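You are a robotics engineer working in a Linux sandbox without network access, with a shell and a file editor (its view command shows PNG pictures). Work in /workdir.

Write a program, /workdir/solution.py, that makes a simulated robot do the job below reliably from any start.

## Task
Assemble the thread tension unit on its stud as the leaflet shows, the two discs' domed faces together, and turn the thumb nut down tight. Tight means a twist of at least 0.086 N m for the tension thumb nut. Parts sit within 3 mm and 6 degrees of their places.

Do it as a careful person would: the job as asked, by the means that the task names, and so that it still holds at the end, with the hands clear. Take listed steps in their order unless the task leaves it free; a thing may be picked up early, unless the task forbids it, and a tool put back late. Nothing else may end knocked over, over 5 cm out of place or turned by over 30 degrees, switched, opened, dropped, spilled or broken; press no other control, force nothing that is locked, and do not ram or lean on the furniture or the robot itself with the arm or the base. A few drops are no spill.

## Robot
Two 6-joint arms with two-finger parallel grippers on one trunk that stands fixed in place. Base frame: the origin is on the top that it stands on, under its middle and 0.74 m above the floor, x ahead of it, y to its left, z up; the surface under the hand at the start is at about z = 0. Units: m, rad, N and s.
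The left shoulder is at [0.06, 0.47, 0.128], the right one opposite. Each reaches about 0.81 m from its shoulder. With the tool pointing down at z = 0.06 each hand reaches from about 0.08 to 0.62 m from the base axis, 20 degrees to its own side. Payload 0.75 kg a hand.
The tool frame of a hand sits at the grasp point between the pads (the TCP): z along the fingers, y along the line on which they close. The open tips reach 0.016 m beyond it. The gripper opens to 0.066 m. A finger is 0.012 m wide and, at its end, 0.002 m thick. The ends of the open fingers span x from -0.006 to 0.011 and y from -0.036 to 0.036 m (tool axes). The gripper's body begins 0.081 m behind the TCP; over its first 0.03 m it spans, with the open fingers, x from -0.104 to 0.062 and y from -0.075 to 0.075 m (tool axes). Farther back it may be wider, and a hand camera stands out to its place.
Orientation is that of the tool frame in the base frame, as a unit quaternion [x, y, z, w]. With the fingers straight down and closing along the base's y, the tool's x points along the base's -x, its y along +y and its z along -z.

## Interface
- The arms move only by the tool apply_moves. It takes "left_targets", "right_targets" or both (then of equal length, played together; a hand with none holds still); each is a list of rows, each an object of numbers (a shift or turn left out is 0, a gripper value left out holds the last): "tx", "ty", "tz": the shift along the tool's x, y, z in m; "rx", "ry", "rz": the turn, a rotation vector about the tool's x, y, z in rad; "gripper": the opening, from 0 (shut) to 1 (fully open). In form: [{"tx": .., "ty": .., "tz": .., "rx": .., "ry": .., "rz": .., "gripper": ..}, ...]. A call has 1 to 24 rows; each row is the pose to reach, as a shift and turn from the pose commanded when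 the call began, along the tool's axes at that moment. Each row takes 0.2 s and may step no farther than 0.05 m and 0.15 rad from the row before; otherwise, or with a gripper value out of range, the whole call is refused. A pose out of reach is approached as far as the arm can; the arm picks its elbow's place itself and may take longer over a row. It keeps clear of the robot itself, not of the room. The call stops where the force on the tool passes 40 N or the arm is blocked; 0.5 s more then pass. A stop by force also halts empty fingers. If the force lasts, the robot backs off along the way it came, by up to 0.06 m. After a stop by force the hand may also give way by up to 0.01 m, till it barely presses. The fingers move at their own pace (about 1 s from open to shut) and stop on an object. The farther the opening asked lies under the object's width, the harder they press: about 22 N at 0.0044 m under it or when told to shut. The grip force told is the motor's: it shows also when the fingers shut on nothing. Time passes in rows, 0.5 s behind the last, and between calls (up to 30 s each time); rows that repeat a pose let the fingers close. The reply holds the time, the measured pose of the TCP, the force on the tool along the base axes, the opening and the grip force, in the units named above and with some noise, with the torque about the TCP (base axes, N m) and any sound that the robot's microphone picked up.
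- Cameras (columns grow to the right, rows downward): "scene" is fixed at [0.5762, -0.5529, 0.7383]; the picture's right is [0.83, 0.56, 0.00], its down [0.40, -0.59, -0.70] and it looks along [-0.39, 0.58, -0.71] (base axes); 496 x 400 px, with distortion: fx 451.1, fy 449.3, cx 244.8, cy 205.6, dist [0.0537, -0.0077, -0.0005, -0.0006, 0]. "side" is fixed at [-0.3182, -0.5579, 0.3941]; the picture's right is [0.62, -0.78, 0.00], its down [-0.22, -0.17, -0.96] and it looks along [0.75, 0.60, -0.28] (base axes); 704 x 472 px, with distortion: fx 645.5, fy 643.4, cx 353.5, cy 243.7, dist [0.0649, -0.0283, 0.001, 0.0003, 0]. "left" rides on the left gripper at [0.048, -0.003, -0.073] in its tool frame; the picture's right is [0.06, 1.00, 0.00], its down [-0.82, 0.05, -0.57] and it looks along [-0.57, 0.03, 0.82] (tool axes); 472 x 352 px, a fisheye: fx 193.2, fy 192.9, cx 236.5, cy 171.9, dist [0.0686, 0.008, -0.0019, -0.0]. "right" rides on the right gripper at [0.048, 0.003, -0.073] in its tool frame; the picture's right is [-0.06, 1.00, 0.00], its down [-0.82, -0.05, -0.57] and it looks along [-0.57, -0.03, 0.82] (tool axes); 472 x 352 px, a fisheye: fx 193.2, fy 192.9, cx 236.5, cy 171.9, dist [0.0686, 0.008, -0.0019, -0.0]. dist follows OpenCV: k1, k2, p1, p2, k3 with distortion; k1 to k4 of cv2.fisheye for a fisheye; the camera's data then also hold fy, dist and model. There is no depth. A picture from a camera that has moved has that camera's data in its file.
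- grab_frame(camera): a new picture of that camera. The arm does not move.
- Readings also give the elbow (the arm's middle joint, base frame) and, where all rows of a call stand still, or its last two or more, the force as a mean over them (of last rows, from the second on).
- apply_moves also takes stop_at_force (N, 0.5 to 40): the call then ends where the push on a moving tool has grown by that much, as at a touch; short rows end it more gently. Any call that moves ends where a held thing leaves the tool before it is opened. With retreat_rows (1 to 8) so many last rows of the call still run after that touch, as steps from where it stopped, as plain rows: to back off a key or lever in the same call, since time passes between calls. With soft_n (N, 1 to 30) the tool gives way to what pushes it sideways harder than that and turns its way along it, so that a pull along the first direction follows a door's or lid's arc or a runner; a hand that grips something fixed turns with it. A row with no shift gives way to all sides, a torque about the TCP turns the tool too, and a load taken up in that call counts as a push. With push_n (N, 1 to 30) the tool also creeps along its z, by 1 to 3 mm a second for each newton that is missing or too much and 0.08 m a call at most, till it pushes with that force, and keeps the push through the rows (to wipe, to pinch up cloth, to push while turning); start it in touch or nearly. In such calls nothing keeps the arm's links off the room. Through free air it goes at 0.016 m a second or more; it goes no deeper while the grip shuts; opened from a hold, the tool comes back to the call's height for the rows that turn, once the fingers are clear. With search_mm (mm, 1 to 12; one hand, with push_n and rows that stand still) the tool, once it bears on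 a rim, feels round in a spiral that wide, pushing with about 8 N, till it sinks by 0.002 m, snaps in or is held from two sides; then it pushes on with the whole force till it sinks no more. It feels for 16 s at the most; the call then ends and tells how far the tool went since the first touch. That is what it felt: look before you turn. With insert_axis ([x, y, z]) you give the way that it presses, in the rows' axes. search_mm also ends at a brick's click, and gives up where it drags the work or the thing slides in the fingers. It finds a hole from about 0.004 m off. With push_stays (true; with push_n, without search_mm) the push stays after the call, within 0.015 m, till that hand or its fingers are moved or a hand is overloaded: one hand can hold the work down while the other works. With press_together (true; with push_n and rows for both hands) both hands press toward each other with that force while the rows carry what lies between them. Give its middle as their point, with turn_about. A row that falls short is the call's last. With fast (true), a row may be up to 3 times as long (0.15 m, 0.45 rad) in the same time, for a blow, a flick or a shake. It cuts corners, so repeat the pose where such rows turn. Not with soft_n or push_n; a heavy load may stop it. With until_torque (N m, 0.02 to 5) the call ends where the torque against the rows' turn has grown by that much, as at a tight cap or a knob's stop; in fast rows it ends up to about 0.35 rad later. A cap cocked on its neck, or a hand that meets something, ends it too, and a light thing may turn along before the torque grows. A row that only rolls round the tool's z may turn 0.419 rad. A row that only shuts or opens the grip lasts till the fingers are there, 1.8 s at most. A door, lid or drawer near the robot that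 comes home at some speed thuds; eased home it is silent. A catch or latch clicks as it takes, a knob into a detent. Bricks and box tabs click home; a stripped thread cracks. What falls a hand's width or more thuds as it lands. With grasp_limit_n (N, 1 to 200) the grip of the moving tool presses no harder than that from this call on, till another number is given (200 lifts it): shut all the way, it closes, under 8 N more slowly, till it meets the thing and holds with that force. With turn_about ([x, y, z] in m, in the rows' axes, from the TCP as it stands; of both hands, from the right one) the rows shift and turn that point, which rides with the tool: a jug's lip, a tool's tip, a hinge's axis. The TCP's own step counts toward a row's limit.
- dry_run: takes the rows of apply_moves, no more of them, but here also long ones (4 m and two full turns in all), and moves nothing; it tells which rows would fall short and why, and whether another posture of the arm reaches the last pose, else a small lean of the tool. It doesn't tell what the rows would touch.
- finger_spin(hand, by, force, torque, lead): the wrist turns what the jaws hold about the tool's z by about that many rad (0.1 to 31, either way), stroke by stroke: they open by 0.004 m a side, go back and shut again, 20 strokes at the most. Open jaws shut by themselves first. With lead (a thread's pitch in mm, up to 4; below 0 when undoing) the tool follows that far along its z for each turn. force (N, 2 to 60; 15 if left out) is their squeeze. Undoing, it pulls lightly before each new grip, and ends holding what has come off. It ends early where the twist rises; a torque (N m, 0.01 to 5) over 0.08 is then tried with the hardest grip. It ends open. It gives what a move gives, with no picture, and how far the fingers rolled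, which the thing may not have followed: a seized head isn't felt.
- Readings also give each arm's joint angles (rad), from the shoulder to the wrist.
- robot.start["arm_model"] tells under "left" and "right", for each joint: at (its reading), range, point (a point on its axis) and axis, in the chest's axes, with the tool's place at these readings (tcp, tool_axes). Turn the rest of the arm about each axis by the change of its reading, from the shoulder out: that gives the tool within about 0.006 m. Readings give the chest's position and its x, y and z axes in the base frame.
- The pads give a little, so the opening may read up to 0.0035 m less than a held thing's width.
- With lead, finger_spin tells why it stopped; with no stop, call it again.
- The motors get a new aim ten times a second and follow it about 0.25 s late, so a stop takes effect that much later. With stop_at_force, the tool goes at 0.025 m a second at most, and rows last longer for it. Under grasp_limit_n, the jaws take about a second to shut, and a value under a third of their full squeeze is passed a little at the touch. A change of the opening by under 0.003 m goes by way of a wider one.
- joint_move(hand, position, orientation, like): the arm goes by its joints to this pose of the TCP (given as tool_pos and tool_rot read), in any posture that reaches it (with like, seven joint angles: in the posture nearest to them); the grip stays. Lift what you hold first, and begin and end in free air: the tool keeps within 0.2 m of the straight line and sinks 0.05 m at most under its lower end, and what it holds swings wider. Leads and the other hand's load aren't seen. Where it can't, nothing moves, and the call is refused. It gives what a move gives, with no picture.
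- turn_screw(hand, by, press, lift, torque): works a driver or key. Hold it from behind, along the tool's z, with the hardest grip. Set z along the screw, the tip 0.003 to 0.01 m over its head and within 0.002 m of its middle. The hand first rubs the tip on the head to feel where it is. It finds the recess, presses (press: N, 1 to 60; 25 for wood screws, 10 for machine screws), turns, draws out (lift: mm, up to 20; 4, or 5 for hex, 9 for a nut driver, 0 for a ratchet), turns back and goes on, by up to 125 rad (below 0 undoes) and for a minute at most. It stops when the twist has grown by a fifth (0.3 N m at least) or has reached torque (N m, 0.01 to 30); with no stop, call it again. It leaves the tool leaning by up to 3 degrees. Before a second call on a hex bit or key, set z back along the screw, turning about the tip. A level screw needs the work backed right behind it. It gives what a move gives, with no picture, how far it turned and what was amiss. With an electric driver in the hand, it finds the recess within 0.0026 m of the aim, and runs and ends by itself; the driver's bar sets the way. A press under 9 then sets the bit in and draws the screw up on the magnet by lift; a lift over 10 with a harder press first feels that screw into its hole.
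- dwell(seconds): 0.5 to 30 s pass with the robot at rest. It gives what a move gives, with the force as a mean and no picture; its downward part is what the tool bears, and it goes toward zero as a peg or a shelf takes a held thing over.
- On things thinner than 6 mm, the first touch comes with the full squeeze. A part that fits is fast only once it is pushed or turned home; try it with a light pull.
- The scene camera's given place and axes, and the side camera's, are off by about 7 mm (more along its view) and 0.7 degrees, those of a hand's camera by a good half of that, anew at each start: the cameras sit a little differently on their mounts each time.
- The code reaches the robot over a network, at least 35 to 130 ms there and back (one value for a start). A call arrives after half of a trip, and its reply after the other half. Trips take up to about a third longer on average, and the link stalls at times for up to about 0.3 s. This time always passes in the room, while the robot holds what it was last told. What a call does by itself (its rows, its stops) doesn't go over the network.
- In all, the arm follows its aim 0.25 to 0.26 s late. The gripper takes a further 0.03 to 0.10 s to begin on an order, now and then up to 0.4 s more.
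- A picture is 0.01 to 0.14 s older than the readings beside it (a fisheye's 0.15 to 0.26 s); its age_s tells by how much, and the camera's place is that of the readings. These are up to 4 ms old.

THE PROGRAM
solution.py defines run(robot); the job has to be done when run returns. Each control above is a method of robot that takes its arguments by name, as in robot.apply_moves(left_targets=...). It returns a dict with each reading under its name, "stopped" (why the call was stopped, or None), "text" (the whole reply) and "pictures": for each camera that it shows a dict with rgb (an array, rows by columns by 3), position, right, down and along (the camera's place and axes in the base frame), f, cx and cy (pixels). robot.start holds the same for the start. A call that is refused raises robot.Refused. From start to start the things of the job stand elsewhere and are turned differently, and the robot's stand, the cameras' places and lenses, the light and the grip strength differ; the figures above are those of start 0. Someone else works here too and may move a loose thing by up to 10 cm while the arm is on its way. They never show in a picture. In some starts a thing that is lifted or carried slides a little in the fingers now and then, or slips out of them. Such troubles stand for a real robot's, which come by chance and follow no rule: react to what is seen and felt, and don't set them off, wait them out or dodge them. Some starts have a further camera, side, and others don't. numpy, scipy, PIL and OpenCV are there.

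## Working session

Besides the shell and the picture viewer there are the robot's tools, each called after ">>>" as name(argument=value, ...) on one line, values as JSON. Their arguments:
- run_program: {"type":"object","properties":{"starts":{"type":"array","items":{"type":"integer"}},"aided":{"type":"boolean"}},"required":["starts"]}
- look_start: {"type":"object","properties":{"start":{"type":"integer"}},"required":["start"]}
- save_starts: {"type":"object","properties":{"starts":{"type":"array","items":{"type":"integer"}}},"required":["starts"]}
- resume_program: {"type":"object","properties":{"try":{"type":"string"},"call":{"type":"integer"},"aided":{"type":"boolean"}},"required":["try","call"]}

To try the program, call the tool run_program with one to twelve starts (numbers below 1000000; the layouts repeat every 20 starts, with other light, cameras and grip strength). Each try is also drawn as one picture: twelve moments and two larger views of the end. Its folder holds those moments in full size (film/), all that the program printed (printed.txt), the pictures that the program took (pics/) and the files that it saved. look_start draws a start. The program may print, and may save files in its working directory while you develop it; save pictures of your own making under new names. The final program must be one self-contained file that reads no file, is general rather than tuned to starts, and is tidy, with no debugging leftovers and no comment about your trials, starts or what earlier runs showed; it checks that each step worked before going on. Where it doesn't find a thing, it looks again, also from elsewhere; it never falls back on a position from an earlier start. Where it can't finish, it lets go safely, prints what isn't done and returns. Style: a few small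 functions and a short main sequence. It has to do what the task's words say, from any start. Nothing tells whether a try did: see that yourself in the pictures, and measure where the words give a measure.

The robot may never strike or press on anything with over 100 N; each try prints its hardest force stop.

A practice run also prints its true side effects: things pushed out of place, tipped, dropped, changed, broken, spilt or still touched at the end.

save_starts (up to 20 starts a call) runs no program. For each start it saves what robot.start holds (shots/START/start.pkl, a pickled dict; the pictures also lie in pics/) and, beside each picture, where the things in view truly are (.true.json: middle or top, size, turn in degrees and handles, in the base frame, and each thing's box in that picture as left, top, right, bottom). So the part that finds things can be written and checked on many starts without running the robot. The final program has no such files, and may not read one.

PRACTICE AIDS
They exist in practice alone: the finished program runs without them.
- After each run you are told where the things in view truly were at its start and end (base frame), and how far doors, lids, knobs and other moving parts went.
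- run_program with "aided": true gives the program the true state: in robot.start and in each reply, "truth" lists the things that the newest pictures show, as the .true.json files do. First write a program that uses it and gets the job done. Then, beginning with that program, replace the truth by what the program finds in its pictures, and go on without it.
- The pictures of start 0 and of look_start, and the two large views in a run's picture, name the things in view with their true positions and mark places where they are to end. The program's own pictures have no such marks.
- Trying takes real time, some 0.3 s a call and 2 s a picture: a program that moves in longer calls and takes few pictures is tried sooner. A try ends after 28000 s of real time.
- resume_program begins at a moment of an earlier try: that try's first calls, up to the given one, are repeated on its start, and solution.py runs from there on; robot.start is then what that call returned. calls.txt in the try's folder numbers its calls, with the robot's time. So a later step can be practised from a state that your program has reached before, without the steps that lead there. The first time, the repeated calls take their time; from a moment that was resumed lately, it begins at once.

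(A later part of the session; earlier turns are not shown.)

```bash
cd /workdir; ls; ls src dev; wc -l src/*.py; cat dev/mk.sh
```

```text
__pycache__
dev
pics
runs
shots
solution.py
src
start0
tab.py
v
dev:
ba.py
ba0.pkl
ba2.py
ba3.py
base.py
cal.py
cam.py
dims.json
dims.pkl
e1.py
e2.py
e3.py
e4.py
e5.py
exp_head.py
finger.py
fit0.py
idt.py
init.pkl
kin0.py
kinds.tpl
last.sh
lib.py
mk.sh
r0.py
r1.py
r2.py
r3.py
resume.py
spy.py
sv.py
t1.py
t2.py
t3.py
t4.py
t5.py
t6.py
t7.py
t8.py
v1.py
v2.py
v3.py
v4.py
v5.py

src:
a_geom.py
b_arm.py
c_shape.py
d_kinds.py
e_picture.py
f_map.py
g_search.py
h_job.py
   78 src/a_geom.py
  185 src/b_arm.py
   83 src/c_shape.py
   72 src/d_kinds.py
  142 src/e_picture.py
  118 src/f_map.py
   93 src/g_search.py
  251 src/h_job.py
 1022 total
#!/bin/bash
cd /workdir; cat src/[a-y]*.py dev/exp_head.py dev/spy.py "$@" > solution.py; python3 -m py_compile solution.py
```

```bash
cd /workdir; cat src/a_geom.py src/b_arm.py src/c_shape.py src/d_kinds.py
```

```text
import collections
import functools
import itertools

import cv2
import numpy as np
from scipy.spatial import ConvexHull
from scipy.spatial.transform import Rotation

X, Y, Z = np.eye(3)


# ---------------------------------------------------------------- poses (4 x 4, in mm)

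def pose(place=(0, 0, 0), turn=None):
    T = np.eye(4)
    T[:3, 3] = place
    if turn is not None:
        T[:3, :3] = turn
    return T


def rot(vector):
    return cv2.Rodrigues(np.array(vector, float))[0]


def rotvec(R):
    return Rotation.from_matrix(R[:3, :3]).as_rotvec()


def spin(axis, degrees):
    return pose(turn=rot(axis * np.radians(degrees)))


def inv(T):
    return pose(-T[:3, :3].T @ T[:3, 3], T[:3, :3].T)


def apply(T, points):
    return np.asarray(points, float) @ T[:3, :3].T + T[:3, 3]


def unit(v):
    return v / (np.linalg.norm(v, axis=-1, keepdims=True) + 1e-12)


def norm(v):
    return np.linalg.norm(v, axis=-1)


def angle(a, b):
    return np.degrees(np.arccos(np.clip(unit(a) @ unit(b), -1, 1)))


def nudged(T, d):
    """T shifted by d[:3] and turned by d[3:], both in its own axes."""
    return T @ pose(d[:3], rot(d[3:]))


def offset(A, B):
    """The d for which nudged(A, d) is B."""
    D = inv(A) @ B
    return np.r_[D[:3, 3], rotvec(D)]


def aimed(T, axis):
    """T turned the shortest way so that its z lies along axis."""
    cross = np.cross(T[:3, 2], axis)
    way = unit(cross) if norm(cross) > 1e-6 else T[:3, 0]
    return pose(T[:3, 3], rot(way * np.radians(angle(T[:3, 2], axis))) @ T[:3, :3])


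def raised(T, by):
    return pose(Z * by) @ T


def tilt(T):
    return angle(T[:3, 2], Z)


# ---------------------------------------------------------------- the arms

OPEN = 66.0                                                     # mm between the open pads
FRICTION = np.array([2.5, 16.0, 6.5, 2.6, 3.0, 3.0]) * 1e-3    # rad by which each joint trails
LOWEST = np.array([-2.9, -1.5, 0.3, -2.9, 0.3, -2.9])           # the joints' ranges, with a margin
HIGHEST = np.array([2.9, 1.35, 2.8, 2.9, 2.12, 2.9])


class Trouble(Exception):
    """A step did not work out."""


class Arm:
    """Kinematics of one arm, and moves that make up for the sag and friction of its joints."""

    def __init__(self, robot, name):
        self.robot, self.name = robot, name
        model, chest = robot.start["arm_model"][name], np.array(robot.start["chest position"])
        points = 1000 * (np.array([model["point"][i] for i in (1, 3, 5)] + [model["tcp"]]) + chest)
        self.shoulder, self.links = points[0], norm(np.diff(points, axis=0))
        self.side = np.sign(self.shoulder[1])
        self.error = np.zeros(18)       # of the joints' zeros, of the camera's mount, and the joints' play
        self.drift = np.zeros(6)        # -1..1: the way each joint moved last
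        self.aim = None                 # the pose last commanded, while it is known
        self.note(robot.start)
        self.mount = inv(self.forward(self.reading)) @ camera_pose(robot.start["pictures"][name])

    def note(self, reply):
        turn = Rotation.from_quat(reply[self.name + "_tool_rot"]).as_matrix()
        self.reading = self.inverse(pose(1000 * np.array(reply[self.name + "_tool_pos"]), turn))
        self.width = 1000 * reply[self.name + "_width"]
        self.force = np.array(reply[self.name + "_ft_force"])
        self.twist = turn[:, 2] @ reply[self.name + "_wrist_torque"]
        return reply

    @property
    def joints(self):
        return self.reading + self.error[:6] + self.error[12:]

    @property
    def pose(self):
        return self.forward(self.joints)

    @property
    def camera(self):
        return self.camera_at(self.reading)

    def camera_at(self, reading):
        return self.forward(reading + self.error[:6] + self.error[12:]) @ nudged(self.mount, self.error[6:12])

    def frames(self, q):
        T, frames = pose(self.shoulder), []
        for axis, turn, length in zip((Z, Y, Y, Z, Y, Z), q, (0, *self.links[:2], 0, 0, self.links[2])):
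            T = T @ pose(turn=rot(axis * turn)) @ pose(Z * length)
            frames.append(T)
        return frames

    def forward(self, q):
        return self.frames(q)[-1]

    def inverse(self, T):
        upper, fore, hand = self.links
        wrist = T[:3, 3] - hand * T[:3, 2] - self.shoulder
        elbow = np.arccos(np.clip((wrist @ wrist - upper ** 2 - fore ** 2) / (2 * upper * fore), -1, 1))
        swing = np.arctan2(wrist[1], wrist[0])
        lift = np.arctan2(norm(wrist[:2]), wrist[2]) - np.arctan2(fore * np.sin(elbow), upper + fore * np.cos(elbow))
        R = (rot(Z * swing) @ rot(Y * (lift + elbow))).T @ T[:3, :3]
        return np.array([swing, lift, elbow, np.arctan2(R[1, 2], R[0, 2]),
                         np.arccos(np.clip(R[2, 2], -1, 1)), np.arctan2(R[2, 1], -R[2, 0])])

    def reaches(self, T, margin=0.0):
        q = self.inverse(T)
        return bool(np.all(q > LOWEST + margin) and np.all(q < HIGHEST - margin))

    def facing(self, place, turn=0.0, lean=0.0):
        """The tool at place, fingers down, camera toward the shoulder; turned, and leant (+: camera higher)."""
        heading = np.degrees(np.arctan2(place[1] - self.shoulder[1], place[0] - self.shoulder[0]))
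        return pose(place) @ spin(Z, heading + turn) @ spin(Y, 180 + lean)

    def command(self, q):
        """The pose to ask for so that the joints truly come to q."""
        reach = norm((self.frames(q)[2][:3, 3] - self.shoulder)[:2])
        sag = np.array([0, -4.5e-5 * reach, -7.3e-3, 0, 0, 0])
        return self.forward(q - self.joints + self.reading + sag + FRICTION * self.drift)

    def play(self, path, grip=None):
        """Run through the joint angles of path, one row each."""
        if self.aim is None:
            self.take_aim()
        aims, last, self.drift = [self.aim], self.joints, np.zeros(6)
        for q in path:
            self.drift, last = np.clip(self.drift + (q - last) / 0.0007, -1, 1), q
            step = offset(aims[-1], self.command(q))
            count = int(max(norm(step[:3]) / 48, norm(step[3:]) / 0.145)) + 1
            aims += [nudged(aims[-1], step * (i + 1) / count) for i in range(count)]
        for first in range(1, len(aims), 24):
            self.send([offset(self.aim, T) for T in aims[first:first + 24]], grip)

    def send(self, steps, grip=None, **options):
        """One call of apply_moves, with rows of mm and rad from the present aim."""
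        rows = [dict(zip(("tx", "ty", "tz", "rx", "ry", "rz"), map(float, np.r_[d[:3] / 1000, d[3:]]))) for d in steps]
        if grip is not None:
            rows = [dict(row, gripper=float(np.clip(grip / OPEN, 0, 1))) for row in rows]
        reply = self.note(self.robot.apply_moves(**{self.name + "_targets": rows}, **options))
        self.aim = None if self.aim is None or reply["stopped"] else nudged(self.aim, steps[-1])
        if reply["stopped"] and not options:
            raise Trouble(f"the {self.name} arm was stopped: {reply['stopped']}")
        return reply

    def take_aim(self):
        """Rows count from the last command; make that a known pose again."""
        self.drift[:] = 0
        aim = self.command(self.joints)
        self.note(self.robot.joint_move(hand=self.name, position=(aim[:3, 3] / 1000).tolist(),
                                        orientation=Rotation.from_matrix(aim[:3, :3]).as_quat().tolist()))
        self.aim = aim

    def line(self, goal, step, start=None):
        """Joint angles along the straight way to goal; the wrist rolls the way that its range allows."""
        start = self.pose if start is None else start
        first, last = self.inverse(start), self.inverse(goal)
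        turn = np.abs(last - first)
        count = int(max(norm(goal[:3, 3] - start[:3, 3]) / step,
                        (turn[[0, 3, 5]].sum() + np.radians(angle(start[:3, 2], goal[:3, 2]))) / 0.12)) + 1
        path = []
        for share in np.arange(1, count + 1) / count:
            q = first + (last - first) * share
            T = pose(start[:3, 3] + (goal[:3, 3] - start[:3, 3]) * share, self.forward(q)[:3, :3])
            path.append(self.inverse(T))
        return path

    def go(self, *goals, step=35.0, grip=None):
        """Move through the poses on straight lines, step mm a row."""
        path, start = [], self.pose
        for goal in goals:
            if not self.reaches(goal, -0.08):
                raise Trouble(f"the {self.name} arm does not reach there")
            path += self.line(goal, step, start)
            path, start = path + path[-1:], goal
        self.play(path, grip)

    def arrive(self, goal, tolerance=0.8, step=10.0):
        """The joints stick and slip, so a short move may have to be repeated."""
        for _ in range(5):
            self.go(goal, step=step)
            if norm(self.pose[:3, 3] - goal[:3, 3]) < tolerance:
                break

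    def aloft(self, T, height):
        """T lifted to height at least, and leant outward as far as the reach demands."""
        place = np.r_[T[:2, 3], max(height, T[2, 3])]
        for lean in range(0, 60, 3):
            lifted = pose(place, rot(-self.facing(place)[:3, 1] * np.radians(lean)) @ T[:3, :3])
            if self.reaches(lifted):
                return lifted
        return T

    def travel(self, goal, height, grip=None):
        """Up, across at height, and down to goal."""
        self.go(self.aloft(self.pose, height), self.aloft(goal, height), goal, grip=grip)

    def steer(self, held, goal):
        """Joint angles at which held (a pose in the tool's axes) is at goal, by the shoulder's lift and the wrist."""
        def miss(q):
            return offset(goal, self.forward(q) @ held)[[0, 1, 2, 5]]
        q, free = self.joints, np.eye(6)[[1, 3, 4, 5]]
        slopes = np.array([miss(q + 1e-4 * d) - miss(q) for d in free]).T / 1e-4
        return q - np.linalg.solve(slopes, miss(q)) @ free

    def wiggle(self, radius, press):
        """Circle once with the wrist about the present aim, which sinks by press (both in mm)."""
        q = self.inverse(self.aim) + np.eye(6)[1] * press / norm(self.aim[:3, 3] - self.shoulder)
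        turns = 2 * radius + np.arange(10) * np.pi / 4
        swings = np.c_[np.zeros((10, 3)), np.cos(turns), np.sin(turns), 3 * np.cos(2 * turns)] * radius / self.links[2]
        self.send([offset(self.aim, self.forward(q + swing)) for swing in (*swings, 0)])

    def grip(self, width, **options):
        self.send([np.zeros(6)] * 2, width, **options)


def camera_pose(data):
    axes = np.array([data["right"], data["down"], data["along"]]).T
    return pose(1000 * np.array(data["position"]), Rotation.from_matrix(axes).as_matrix())


# ---------------------------------------------------------------- shapes

class Solid:
    """The convex hull of some corners, with points along its edges and its rims (radius, z, x; a bore's comes first)."""

    def __init__(self, corners, spacing=2.0, rims=()):
        self.corners, self.rims = np.array(corners, float), rims
        hull, rows = ConvexHull(self.corners), []
        self.planes = np.unique(hull.equations.round(5), axis=0)
        for face, k in np.ndindex(len(hull.simplices), 3):
            one, two = hull.equations[[face, hull.neighbors[face, k]]]
            if face < hull.neighbors[face, k] and one[:3] @ two[:3] < 0.9999:
                a, b = self.corners[np.delete(hull.simplices[face], k)]
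                count = int(norm(b - a) / spacing) + 1
                rows += [np.r_[a + (b - a) * (i + 0.5) / count, unit(b - a), one, two] for i in range(count)]
        for radius, z, x in rims:
            rows += [np.r_[radius * way + [x, 0, z], np.cross(Z, way), 0, 0, 0, 1, 0, 0, 0, -1] for way in unit(ring(1, 0, count=int(14 + 1.5 * radius)))]
        self.points, self.tangents, self.one, self.two = np.split(np.array(rows), [3, 6, 10], axis=1)

    def outline(self, eye):
        """Which of the points lie on a contour or a sharp edge, seen from eye."""
        one, two = self.one @ np.r_[eye, 1] > 0, self.two @ np.r_[eye, 1] > 0
        return (one != two) | (one & ((self.one[:, :3] * self.two[:, :3]).sum(1) < 0.7))

    def gap(self, points):
        """About how far outside the points lie."""
        return (points @ self.planes[:, :3].T + self.planes[:, 3]).max(-1)

    def hides(self, eye, points, margin):
        """Whether the solid, grown by margin, stands between eye and each point."""
        near, far = (p @ self.planes[:, :3].T + self.planes[:, 3] - margin for p in (points, eye))
        cross = near / (near - far + 1e-12)
        enter = np.where(near > 0, np.where(far < 0, cross, 2), 0).max(1)
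        leave = np.where(far > 0, np.where(near < 0, cross, -1), 1).min(1)
        hidden = enter < leave
        for radius, _, x in self.rims[:1]:
            ends = points + np.array([enter, leave])[..., None] * (eye - points)
            hidden &= norm(ends[..., :2] - [x, 0]).max(0) > radius - margin
        return hidden


def ring(radius, z, x=0.0, count=32):
    turns = (np.arange(count) + 0.5) * 2 * np.pi / count
    return np.c_[np.cos(turns), np.sin(turns), 0 * turns] * radius / np.cos(np.pi / count) + [x, 0, z]


def turned(*profile, x=0.0, rims=()):
    """A round solid through (radius, z) pairs."""
    count = 32 if max(profile)[0] > 8 else 16
    corners = np.vstack([ring(radius, z, x, count) for radius, z in profile])
    return Solid(corners, max(2.0, max(profile)[0] / 4), [(radius, z, x) for radius, z in rims])


def box(xs, ys, zs, spacing=2.0, rims=()):
    return Solid([(x, y, z) for x in xs for y in ys for z in zs], spacing, rims)


class Shape:
    """Solids that form one thing."""

    def __init__(self, *solids):
        self.solids = solids
        self.corners = np.vstack([solid.corners for solid in solids])
        self.points = np.vstack([solid.points for solid in solids])
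        self.bare = [sum(other.gap(solid.points) < 0.05 for other in solids) == 1 for solid in solids]

    def hides(self, eye, points, margin=-0.04):
        return np.any([solid.hides(eye, points, margin) for solid in self.solids], axis=0)

    def edges(self, eye):
        """Points and directions of the edges that show from eye."""
        shown = [bare & solid.outline(eye) for solid, bare in zip(self.solids, self.bare)]
        points = np.vstack([solid.points[keep] for solid, keep in zip(self.solids, shown)])
        tangents = np.vstack([solid.tangents[keep] for solid, keep in zip(self.solids, shown)])
        seen = ~self.hides(eye, points)
        return points[seen], tangents[seen]

    def gap(self, other, T):
        """About how far it is to the other shape at T."""
        theirs, mine = apply(T, other.points), apply(inv(T), self.points)
        return min([solid.gap(theirs).min() for solid in self.solids] + [solid.gap(mine).min() for solid in other.solids])


class Kind:
    """One kind of thing: z is its axis, x points to its eye, tab or pin."""

    def __init__(self, name, *solids, seat=0.0, tint=(0, 0, 0), grips=()):
        self.name, self.shape = name, Shape(*solids)
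        self.seat = seat        # its height in the assembly, over the foot of the block
        self.tint = tint        # its colour as seen from above
        self.grips = grips      # x, z and width of the places to hold it by; the first is the one to fit it with
        self.height = np.ceil(self.shape.corners[:, 2].max())
        self.radius = self.shape.corners[:, 1].max()
        self.length = self.shape.corners[:, 0].max()
        self.keyed = self.length > 1.2 * self.radius
        self.middle = np.array([(self.length + self.shape.corners[:, 0].min()) / 2, 0, self.height / 2])


def disc(height):
    """A tension disc; height maps a distance from its flat side to z."""
    return turned(*[(radius, height(z)) for radius, z in ((15, 0.1), (15, 0.8), (11, 2.8), (5, 3.8))],
                  rims=[(radius, height(z)) for radius, z in ((3.7, 3.8), (3.5, 0.1), (4.7, 0.1), (13.7, 0.1))])


PIN, PIN_TOP, STUD_TOP = 22.0, 59.0, 104.0
BLOCK = Kind("block", box((-48.7, 48.7), (-38.8, 38.8), (0.8, 27), 5),
             Solid([p for z in (27, 31) for p in (*ring(21, z), *ring(9, z, PIN))], 5),
             turned((3, 31), (3, STUD_TOP - 1), (2.1, STUD_TOP)), turned((1.9, 31), (1.9, PIN_TOP - 0.9), (1.1, PIN_TOP), x=PIN))
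BARREL = Kind("spring barrel", turned((12.9, 0.4), (12.9, 9.5), rims=[(3.5, 0.4)]),
              turned((5, 9.5), (5, 17.6), rims=[(3.5, 17.6)]), seat=31, tint=(-1.0, 0.06, -0.18), grips=[(0, 5.5, 25)])
CHECK_SPRING = Kind("check spring", turned((6.8, 1.0), (6.8, 6.7), rims=[(5.5, 6.7), (5.5, 1.0)]),
                    turned((4.1, 6.8), (4.1, 7.2), x=22.2, rims=[(3, 7.2)]),
                    box((6.9, 18.2), (-0.7, 0.7), (6.8, 7.2)), seat=41, tint=(0.05, 0.06, -0.23), grips=[(0, 5.5, 15)])
GUARD = Kind("thread guard", turned((14.9, 0), (14.9, 1.7), rims=[(3.9, 1.7), (3.9, 0)]),
             box((10, 29), (-5.9, 5.9), (0, 1.7), rims=[(2.8, 1.7, PIN), (2.8, 0, PIN)]),
             box((28.5, 29.9), (-5.9, 5.9), (0, 12.5)), seat=49.5, tint=(-0.05, 0.2, -0.62), grips=[(28.7, 6, 12), (0, 1, 30)])
LOWER_DISC = Kind("lower disc", disc(lambda z: z), seat=51, tint=(-0.1, 0.07, -0.17), grips=[(0, 0.8, 30)])
UPPER_DISC = Kind("upper disc", disc(lambda z: 4 - z), seat=55, tint=(-0.25, 0.07, -0.17), grips=[(0, 3, 30)])
RELEASE_WASHER = Kind("release washer", turned((10.8, 0.6), (10.8, 3.7), rims=[(3.5, 3.7), (3.5, 0.6)]),
                      seat=59, tint=(-0.25, 0.34, -0.48), grips=[(0, 2, 21)])
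BEEHIVE = Kind("beehive spring", turned((9.1, 0.4), (9.6, 1.1), (5.7, 12.7), (4.8, 13.3), rims=[(4.55, 13.3)]),
               seat=63, tint=(-0.5, -0.07, 0.07), grips=[(0, 1.5, 20)])
STOP_WASHER = Kind("stop washer", turned((9, 0.7), (9, 3.3), rims=[(3.45, 3.3), (3.45, 0.7)]), seat=77, tint=(-1.0, 0.05, -0.22), grips=[(0, 2, 18)])
DIAL = Kind("numbered dial", turned((17.45, 0.5), (14.7, 11.8), rims=[(3.5, 11.8), (3.5, 0.5)]), seat=81, tint=(0.15, 0.02, -0.12), grips=[(0, 2, 34)])
NUT = Kind("thumb nut", turned((11.35, 1.5), (11.35, 12.75), rims=[(3.1, 12.75), (3.1, 1.5)]), seat=93, tint=(-0.3, 0.22, -0.78), grips=[(0, 7, 24)])
PARTS = [BARREL, CHECK_SPRING, GUARD, LOWER_DISC, UPPER_DISC, RELEASE_WASHER, BEEHIVE, STOP_WASHER, DIAL, NUT]


def jaws(sections, width, spacing):
    """A solid on either side, through rectangles (x from, x to, y from, y to, z)."""
    return [Solid([(x, side * (width / 2 + y), s[4]) for s in sections for x in s[:2] for y in s[2:4]], spacing)
            for side in (1, -1)]


@functools.lru_cache(None)
def fingers(width):
    """The two wedges of the fingers, in the tool's axes."""
    sections = ((-1.5, 8.3, 0, 1.3, 16), (-17.1, 19.8, 3.9, 13.4, -30))
    return Shape(*jaws(sections, width, 3))


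@functools.lru_cache(None)
def palm(width):
    """What lies behind the fingers."""
    sections = ((-17, 20, 3, 14, -28), (-26, 27, 4, 50, -55), (-70, 27, 4, 50, -82))
    return Shape(*jaws(sections, width, 8), box((-104, -15), (-75, 75), (-111, -66), 25))


@functools.lru_cache(None)
def hand(width):
    """All of a hand that may run into something."""
    return Shape(*fingers(width).solids, *palm(width).solids[:2], box((-104, 62), (-75, 75), (-150, -81), 12),
                 box((32, 72), (-24, 24), (-90, -60), 8))
```

```bash
cd /workdir; cat src/e_picture.py src/f_map.py
```

```text
# ---------------------------------------------------------------- pictures

# The pose found, the information that the edges hold about it, the share of them found, and a score for comparing fits.
Fit = collections.namedtuple("Fit", "pose information share score")
FELT_TINT = np.array([0, -0.28, -0.27])
DRAWS = np.r_[np.zeros((1, 6)), 1.2 * np.random.default_rng(1).standard_normal((120, 6))]


def felt_like(tints):
    return (tints[..., 1] < -0.18) & (tints[..., 2] < -0.12)


class Picture:
    """A picture of a hand's camera. Points and poses are in the camera's axes."""

    def __init__(self, data):
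        self.rgb = data["rgb"].astype(np.float32)
        self.focal, self.centre = np.array([data["f"], data["fy"]]), np.array([data["cx"], data["cy"]])
        self.lens = np.r_[data["dist"][::-1], 1]
        smooth = cv2.GaussianBlur(self.rgb, (0, 0), 0.8)
        level = np.sqrt(cv2.GaussianBlur(self.rgb.mean(2), (0, 0), 2) + 10)[..., None]
        dx, dy = (cv2.Sobel(smooth, -1, *order) / (8 * level) for order in ((1, 0), (0, 1)))
        xx, xy, yy = (dx * dx).sum(2), (dx * dy).sum(2), (dy * dy).sum(2)
        slope, strength = 0.5 * np.arctan2(2 * xy, xx - yy), np.sqrt(xx + yy)
        strength = strength / (strength + 1.0) * np.clip(2 * strength / (cv2.dilate(strength, None) + 1e-6) - 1, 0, 1)
        self.balance = np.zeros(3)
        tints = self.tints(self.rgb)
        felt = felt_like(tints)
        self.balance = np.median(tints[felt], axis=0) - FELT_TINT if felt.sum() > 2000 else np.array([4.8, 0, 0])
        self.contrast = np.array([strength * np.cos(slope - k * np.pi / 8) ** 8 for k in range(8)], np.float32)

    def project(self, points):
        off_axis = norm(points[..., :2]) + 1e-9
        theta = np.arctan2(off_axis, points[..., 2])
        bent = theta * np.polyval(self.lens, np.minimum(theta, 1.5) ** 2)
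        return self.centre + self.focal * points[..., :2] * (bent / off_axis)[..., None]

    def ray(self, pixels):
        flat, angles = (pixels - self.centre) / self.focal, np.linspace(0, 1.5, 300)
        theta = np.interp(norm(flat), angles * np.polyval(self.lens, angles ** 2), angles)[..., None]
        return np.concatenate([unit(flat) * np.sin(theta), np.cos(theta)], -1)

    def shows(self, pixels):
        inside = (pixels > 3).all(-1) & (pixels < np.array(self.rgb.shape[1::-1]) - 4).all(-1)
        return inside & (norm(pixels - self.centre) < 222)

    def colours(self, pixels):
        grid = pixels.astype(np.float32).reshape(len(pixels), -1, 2)
        found = cv2.remap(self.rgb, grid, None, cv2.INTER_CUBIC, borderMode=cv2.BORDER_REPLICATE)
        return found.reshape(pixels.shape[:-1] + (3,))

    def tints(self, colours):
        """Brightness, redness and blueness, on a log scale that is set by the felt."""
        return np.log(np.maximum(colours, 0) + 5) @ np.array([[0, 1, 0], [1, -1, -1], [0, 0, 1]]) - self.balance

    def covered(self):
        """1 where the screens are in the picture."""
        mask = np.zeros(self.rgb.shape[:2], np.uint8)
        for shape, T in self.screens:
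            for solid in shape.solids:
                cv2.fillConvexPoly(mask, cv2.convexHull(self.project(apply(T, solid.points)).astype(np.int32)), 1)
        return cv2.dilate(mask, np.ones((9, 9))).astype(np.float32)

    def trace(self, T, points, tangents):
        """Pixels and normals of the edges of a thing at T."""
        pixels = self.project(apply(T, points))
        along = unit(self.project(apply(T, points + 0.1 * tangents)) - pixels)
        return pixels, np.c_[along[:, 1], -along[:, 0]]

    def edges(self, shape, T, screens=()):
        """The edges of shape at T that are in the picture and not behind one of the screens (shape, pose)."""
        points, tangents = shape.edges(inv(T)[:3, 3])
        seen = self.shows(self.project(apply(T, points)))
        for screen, place in screens:
            seen &= ~screen.hides(inv(place)[:3, 3], apply(inv(place) @ T, points), 0.7)
        return points[seen], tangents[seen]

    def slide(self, pixels, normals, reach):
        """For each shift by up to reach pixels, how well the edges match the picture's."""
        kinds = np.round(np.arctan2(normals[:, 1], normals[:, 0]) * 8 / np.pi).astype(int) % 8
        span, (height, width) = np.arange(-reach, reach + 1), self.rgb.shape[:2]
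        columns, rows = np.round(pixels).astype(int).T[:, :, None] + span
        return self.contrast[kinds[:, None, None], rows.clip(0, height - 1)[:, :, None],
                             columns.clip(0, width - 1)[:, None, :]].mean(0)

    def seek(self, pixels, normals, reach):
        """How far along each normal the picture has an edge, and how clear that is (0..1)."""
        steps = np.arange(-reach - 1, reach + 1.01, 0.5)
        lines = pixels[:, None] + steps[:, None] * normals[:, None]
        values = sum(self.colours(lines + side * normals[:, None, ::-1] * [1, -1]) for side in (-0.7, 0, 0.7)) / 3
        slope = norm(values[:, 2:] - values[:, :-2]) / np.sqrt(values.mean((1, 2)) + 10)[:, None]
        before, at, after, steps = slope[:, :-2], slope[:, 1:-1], slope[:, 2:], steps[2:-2]
        merit = ((at >= before) & (at > after)) * np.minimum(at, 1 + 0.2 * at) * np.exp(-(steps / reach) ** 2)
        best = np.arange(len(merit)), merit.argmax(1)
        fine = 0.25 * np.clip((before - after) / (before - 2 * at + after - 1e-9), -1, 1)
        return (steps + fine)[best], np.clip((merit[best] > 0) * (at[best] - 0.25) / 0.8, 0, 1)

    def hunt(self, T, doubt, points, tangents, moves):
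        """Pixels where the edges match best, among the poses that doubt allows around T."""
        shift = moves.mean(0)
        spread = shift @ doubt @ shift.T + np.eye(2)
        warp = ((moves - shift) @ doubt * (moves - shift)).sum((1, 2)).mean()
        reach, centre = int(min(3 * np.sqrt(spread.diagonal().max()), 45)), self.project(apply(T, points)).mean(0)
        shifts = np.stack(np.meshgrid(*[np.arange(-reach, reach + 1)] * 2), -1)
        likely, found = np.exp(-(shifts @ np.linalg.inv(spread) * shifts).sum(-1) / 40), []
        for draw in DRAWS[:int(min(1 + 12 * warp, len(DRAWS)))]:
            pixels, normals = self.trace(nudged(T, np.linalg.cholesky(doubt) @ draw), points, tangents)
            pixels += centre - pixels.mean(0)
            some = slice(None, None, 1 + len(points) // 90)
            merit = self.slide(pixels[some], normals[some], reach) * likely
            found.append((merit.max(), pixels + shifts.reshape(-1, 2)[merit.argmax()]))
        return max(found, key=lambda pair: pair[0])[1]

    def fit(self, shape, guess, doubt, screens=()):
        """Lay shape on the picture's edges, from the pose guess with the covariance doubt."""
        T, stiffness, hunted = guess, np.linalg.inv(doubt), None
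        for reach in (0, 0, 3, 2, 1.5, 1.5):
            if hunted is None or reach == 2:
                points, tangents = self.edges(shape, T, screens)
                if len(points) < 12:
                    return Fit(guess, np.zeros((6, 6)), 0.0, 0.0)
            pixels, normals = self.trace(T, points, tangents)
            moves = np.stack([self.project(apply(nudged(T, d), points)) - pixels for d in 1e-4 * np.eye(6)], -1) / 1e-4
            if hunted is None:
                hunted = self.hunt(T, doubt, points, tangents, moves)
            misses, clear = self.seek(pixels, normals, reach) if reach else (((hunted - pixels) * normals).sum(1), 1)
            slopes, step, scale = (moves * normals[..., None]).sum(1), np.zeros(6), 0.25 * reach or 1.0
            for width in scale * np.array([4 if reach else 99, 2, 1.4, 1, 1]):
                weights = clear / (1 + ((misses - slopes @ step) / width) ** 2) ** 2 / (4 * scale ** 2)
                information = slopes.T * weights @ slopes
                pull = slopes.T * weights @ misses - stiffness @ offset(guess, T)
                step = np.linalg.solve(information + stiffness, pull)
            T = nudged(T, step)
        lengths, found = self.lengths(T, pixels), clear * np.exp(-((misses - slopes @ step) / 0.7) ** 4)
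        return Fit(T, information, found @ lengths / lengths.sum(), (found - 0.4) @ lengths)

    def lengths(self, T, pixels):
        """How many mm of edge each of the pixels stands for."""
        crowd = np.exp(-(norm(pixels[:, None] - pixels) / 2.5) ** 2).sum(1)
        return 4.4 / crowd * norm(T[:3, 3]) / self.focal[0]


# ---------------------------------------------------------------- what is known

ARM_DOUBT = np.r_[np.radians([1.5] * 6), 2.5, 2.5, 4.5, np.radians([0.3] * 3)]
PLAY = np.radians([0.04, 0.04, 0.05, 0.12, 0.12, 0.12])     # of the joints: errors that change with the posture


def sigmas(across, up, tip, turn):
    return np.r_[across, across, up, np.radians([tip, tip, turn])]


class Thing:
    """A thing of some kind, whose pose counts from its holder: an arm, the block or the base."""

    def __init__(self, kind):
        self.kind, self.rest, self.holder, self.error = kind, None, None, np.zeros(6)

    @property
    def pose(self):
        T = nudged(self.rest, self.error)
        return self.holder.pose @ T if self.holder else T

    @property
    def known(self):
        return self.rest is not None

    @property
    def middle(self):
        return apply(self.pose, self.kind.middle)

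    def forget(self):
        self.rest = self.holder = None


class Map:
    """A Kalman filter over the errors of both arms and the poses of all things."""

    def __init__(self, arms, things):
        self.arms, self.things, self.slots, size = arms, things, {}, 0
        for member in arms + things:
            self.slots[member] = np.arange(size, size + len(member.error))
            size += len(member.error)
        self.cov = np.zeros((size, size))
        self.posture = {arm: arm.reading for arm in arms}
        for arm in arms:
            self.cov[self.slots[arm], self.slots[arm]] = np.r_[ARM_DOUBT, PLAY] ** 2

    def put(self, thing, T, doubt, holder=None):
        """Forget what was known of the thing; it is at T in the base frame now."""
        slots = self.slots[thing]
        thing.rest, thing.holder, thing.error = inv(holder.pose) @ T if holder else T, holder, np.zeros(6)
        self.cov[slots], self.cov[:, slots] = 0, 0
        self.cov[slots, slots] = doubt ** 2

    def loosen(self, thing, doubt):
        self.cov[self.slots[thing], self.slots[thing]] += doubt ** 2

    def follow(self, arm):
        """The farther the arm has moved, the less is known of the play in its joints."""
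        kept, slots = np.exp(-0.15 - norm(arm.reading - self.posture[arm]) / 0.3), self.slots[arm][12:]
        self.posture[arm] = arm.reading
        arm.error[12:] *= kept
        self.cov[slots] *= kept
        self.cov[:, slots] *= kept
        self.cov[slots, slots] += (1 - kept ** 2) * PLAY ** 2

    def slopes(self, function, *members):
        """How the pose that function gives changes with the errors of the members."""
        T, slopes = function(), np.zeros((6, len(self.cov)))
        for member in set(members) - {None}:
            for i, slot in enumerate(self.slots[member]):
                member.error[i] += 1e-5
                slopes[:, slot] = offset(T, function()) / 1e-5
                member.error[i] -= 1e-5
        return slopes

    def correct(self, slopes, pull, weight):
        gain = self.cov @ slopes.T
        for member, slots in self.slots.items():
            member.error += gain[slots] @ pull
        self.cov -= gain @ weight @ gain.T
        self.cov = (self.cov + self.cov.T) / 2

    def impose(self, thing, T, doubt):
        """Take as a measurement that the thing is at T."""
        slopes = self.slopes(lambda: thing.pose, thing, thing.holder)
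        weight = np.linalg.inv(slopes @ self.cov @ slopes.T + np.diag(doubt ** 2))
        self.correct(slopes, weight @ offset(thing.pose, T), weight)

    def screens(self, arm, but=None):
        """What may hide a thing from the arm's camera: shapes with their poses in its axes."""
        view = inv(arm.camera)
        hands = [(part(round(other.width)), view @ other.pose) for other in self.arms for part in (fingers, palm)
                 if other is arm or norm(other.pose[:3, 3] - arm.pose[:3, 3]) < 150]
        return hands + [(thing.kind.shape, view @ thing.pose) for thing in self.things
                        if thing is not but and thing.known and (thing.holder or thing.kind is BLOCK)]

    def match(self, picture, shape, view, members, screens):
        """Fit shape, expected at view(), to the picture, and learn from it if it fits."""
        guess, slopes = view(), self.slopes(view, *members)
        depth = np.r_[inv(guess)[:3, 3], 0, 0, 0]
        flaw = 0.15 / np.abs(shape.corners[:, :2]).max()        # of the shape, as a share of its size
        doubt = slopes @ self.cov @ slopes.T + np.diag([0.01] * 3 + [flaw ** 2] * 3) + np.outer(depth, depth) * flaw ** 2
        fit = picture.fit(shape, guess, doubt, screens)
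        pull = np.linalg.solve(doubt, offset(guess, fit.pose))
        if fit.share < 0.42 or pull @ offset(guess, fit.pose) > 30:
            return None
        self.correct(slopes, pull, np.linalg.solve(np.eye(6) + fit.information @ doubt, fit.information))
        return fit

    def see(self, arm, picture, thing):
        return self.match(picture, thing.kind.shape, lambda: inv(arm.camera) @ thing.pose,
                          (arm, thing, thing.holder), self.screens(arm, thing))

    def see_fingers(self, arm, picture):
        return self.match(picture, fingers(round(arm.width, 1)), lambda: inv(arm.camera) @ arm.pose,
                          (arm,), [(palm(round(arm.width)), inv(arm.camera) @ arm.pose)])
```

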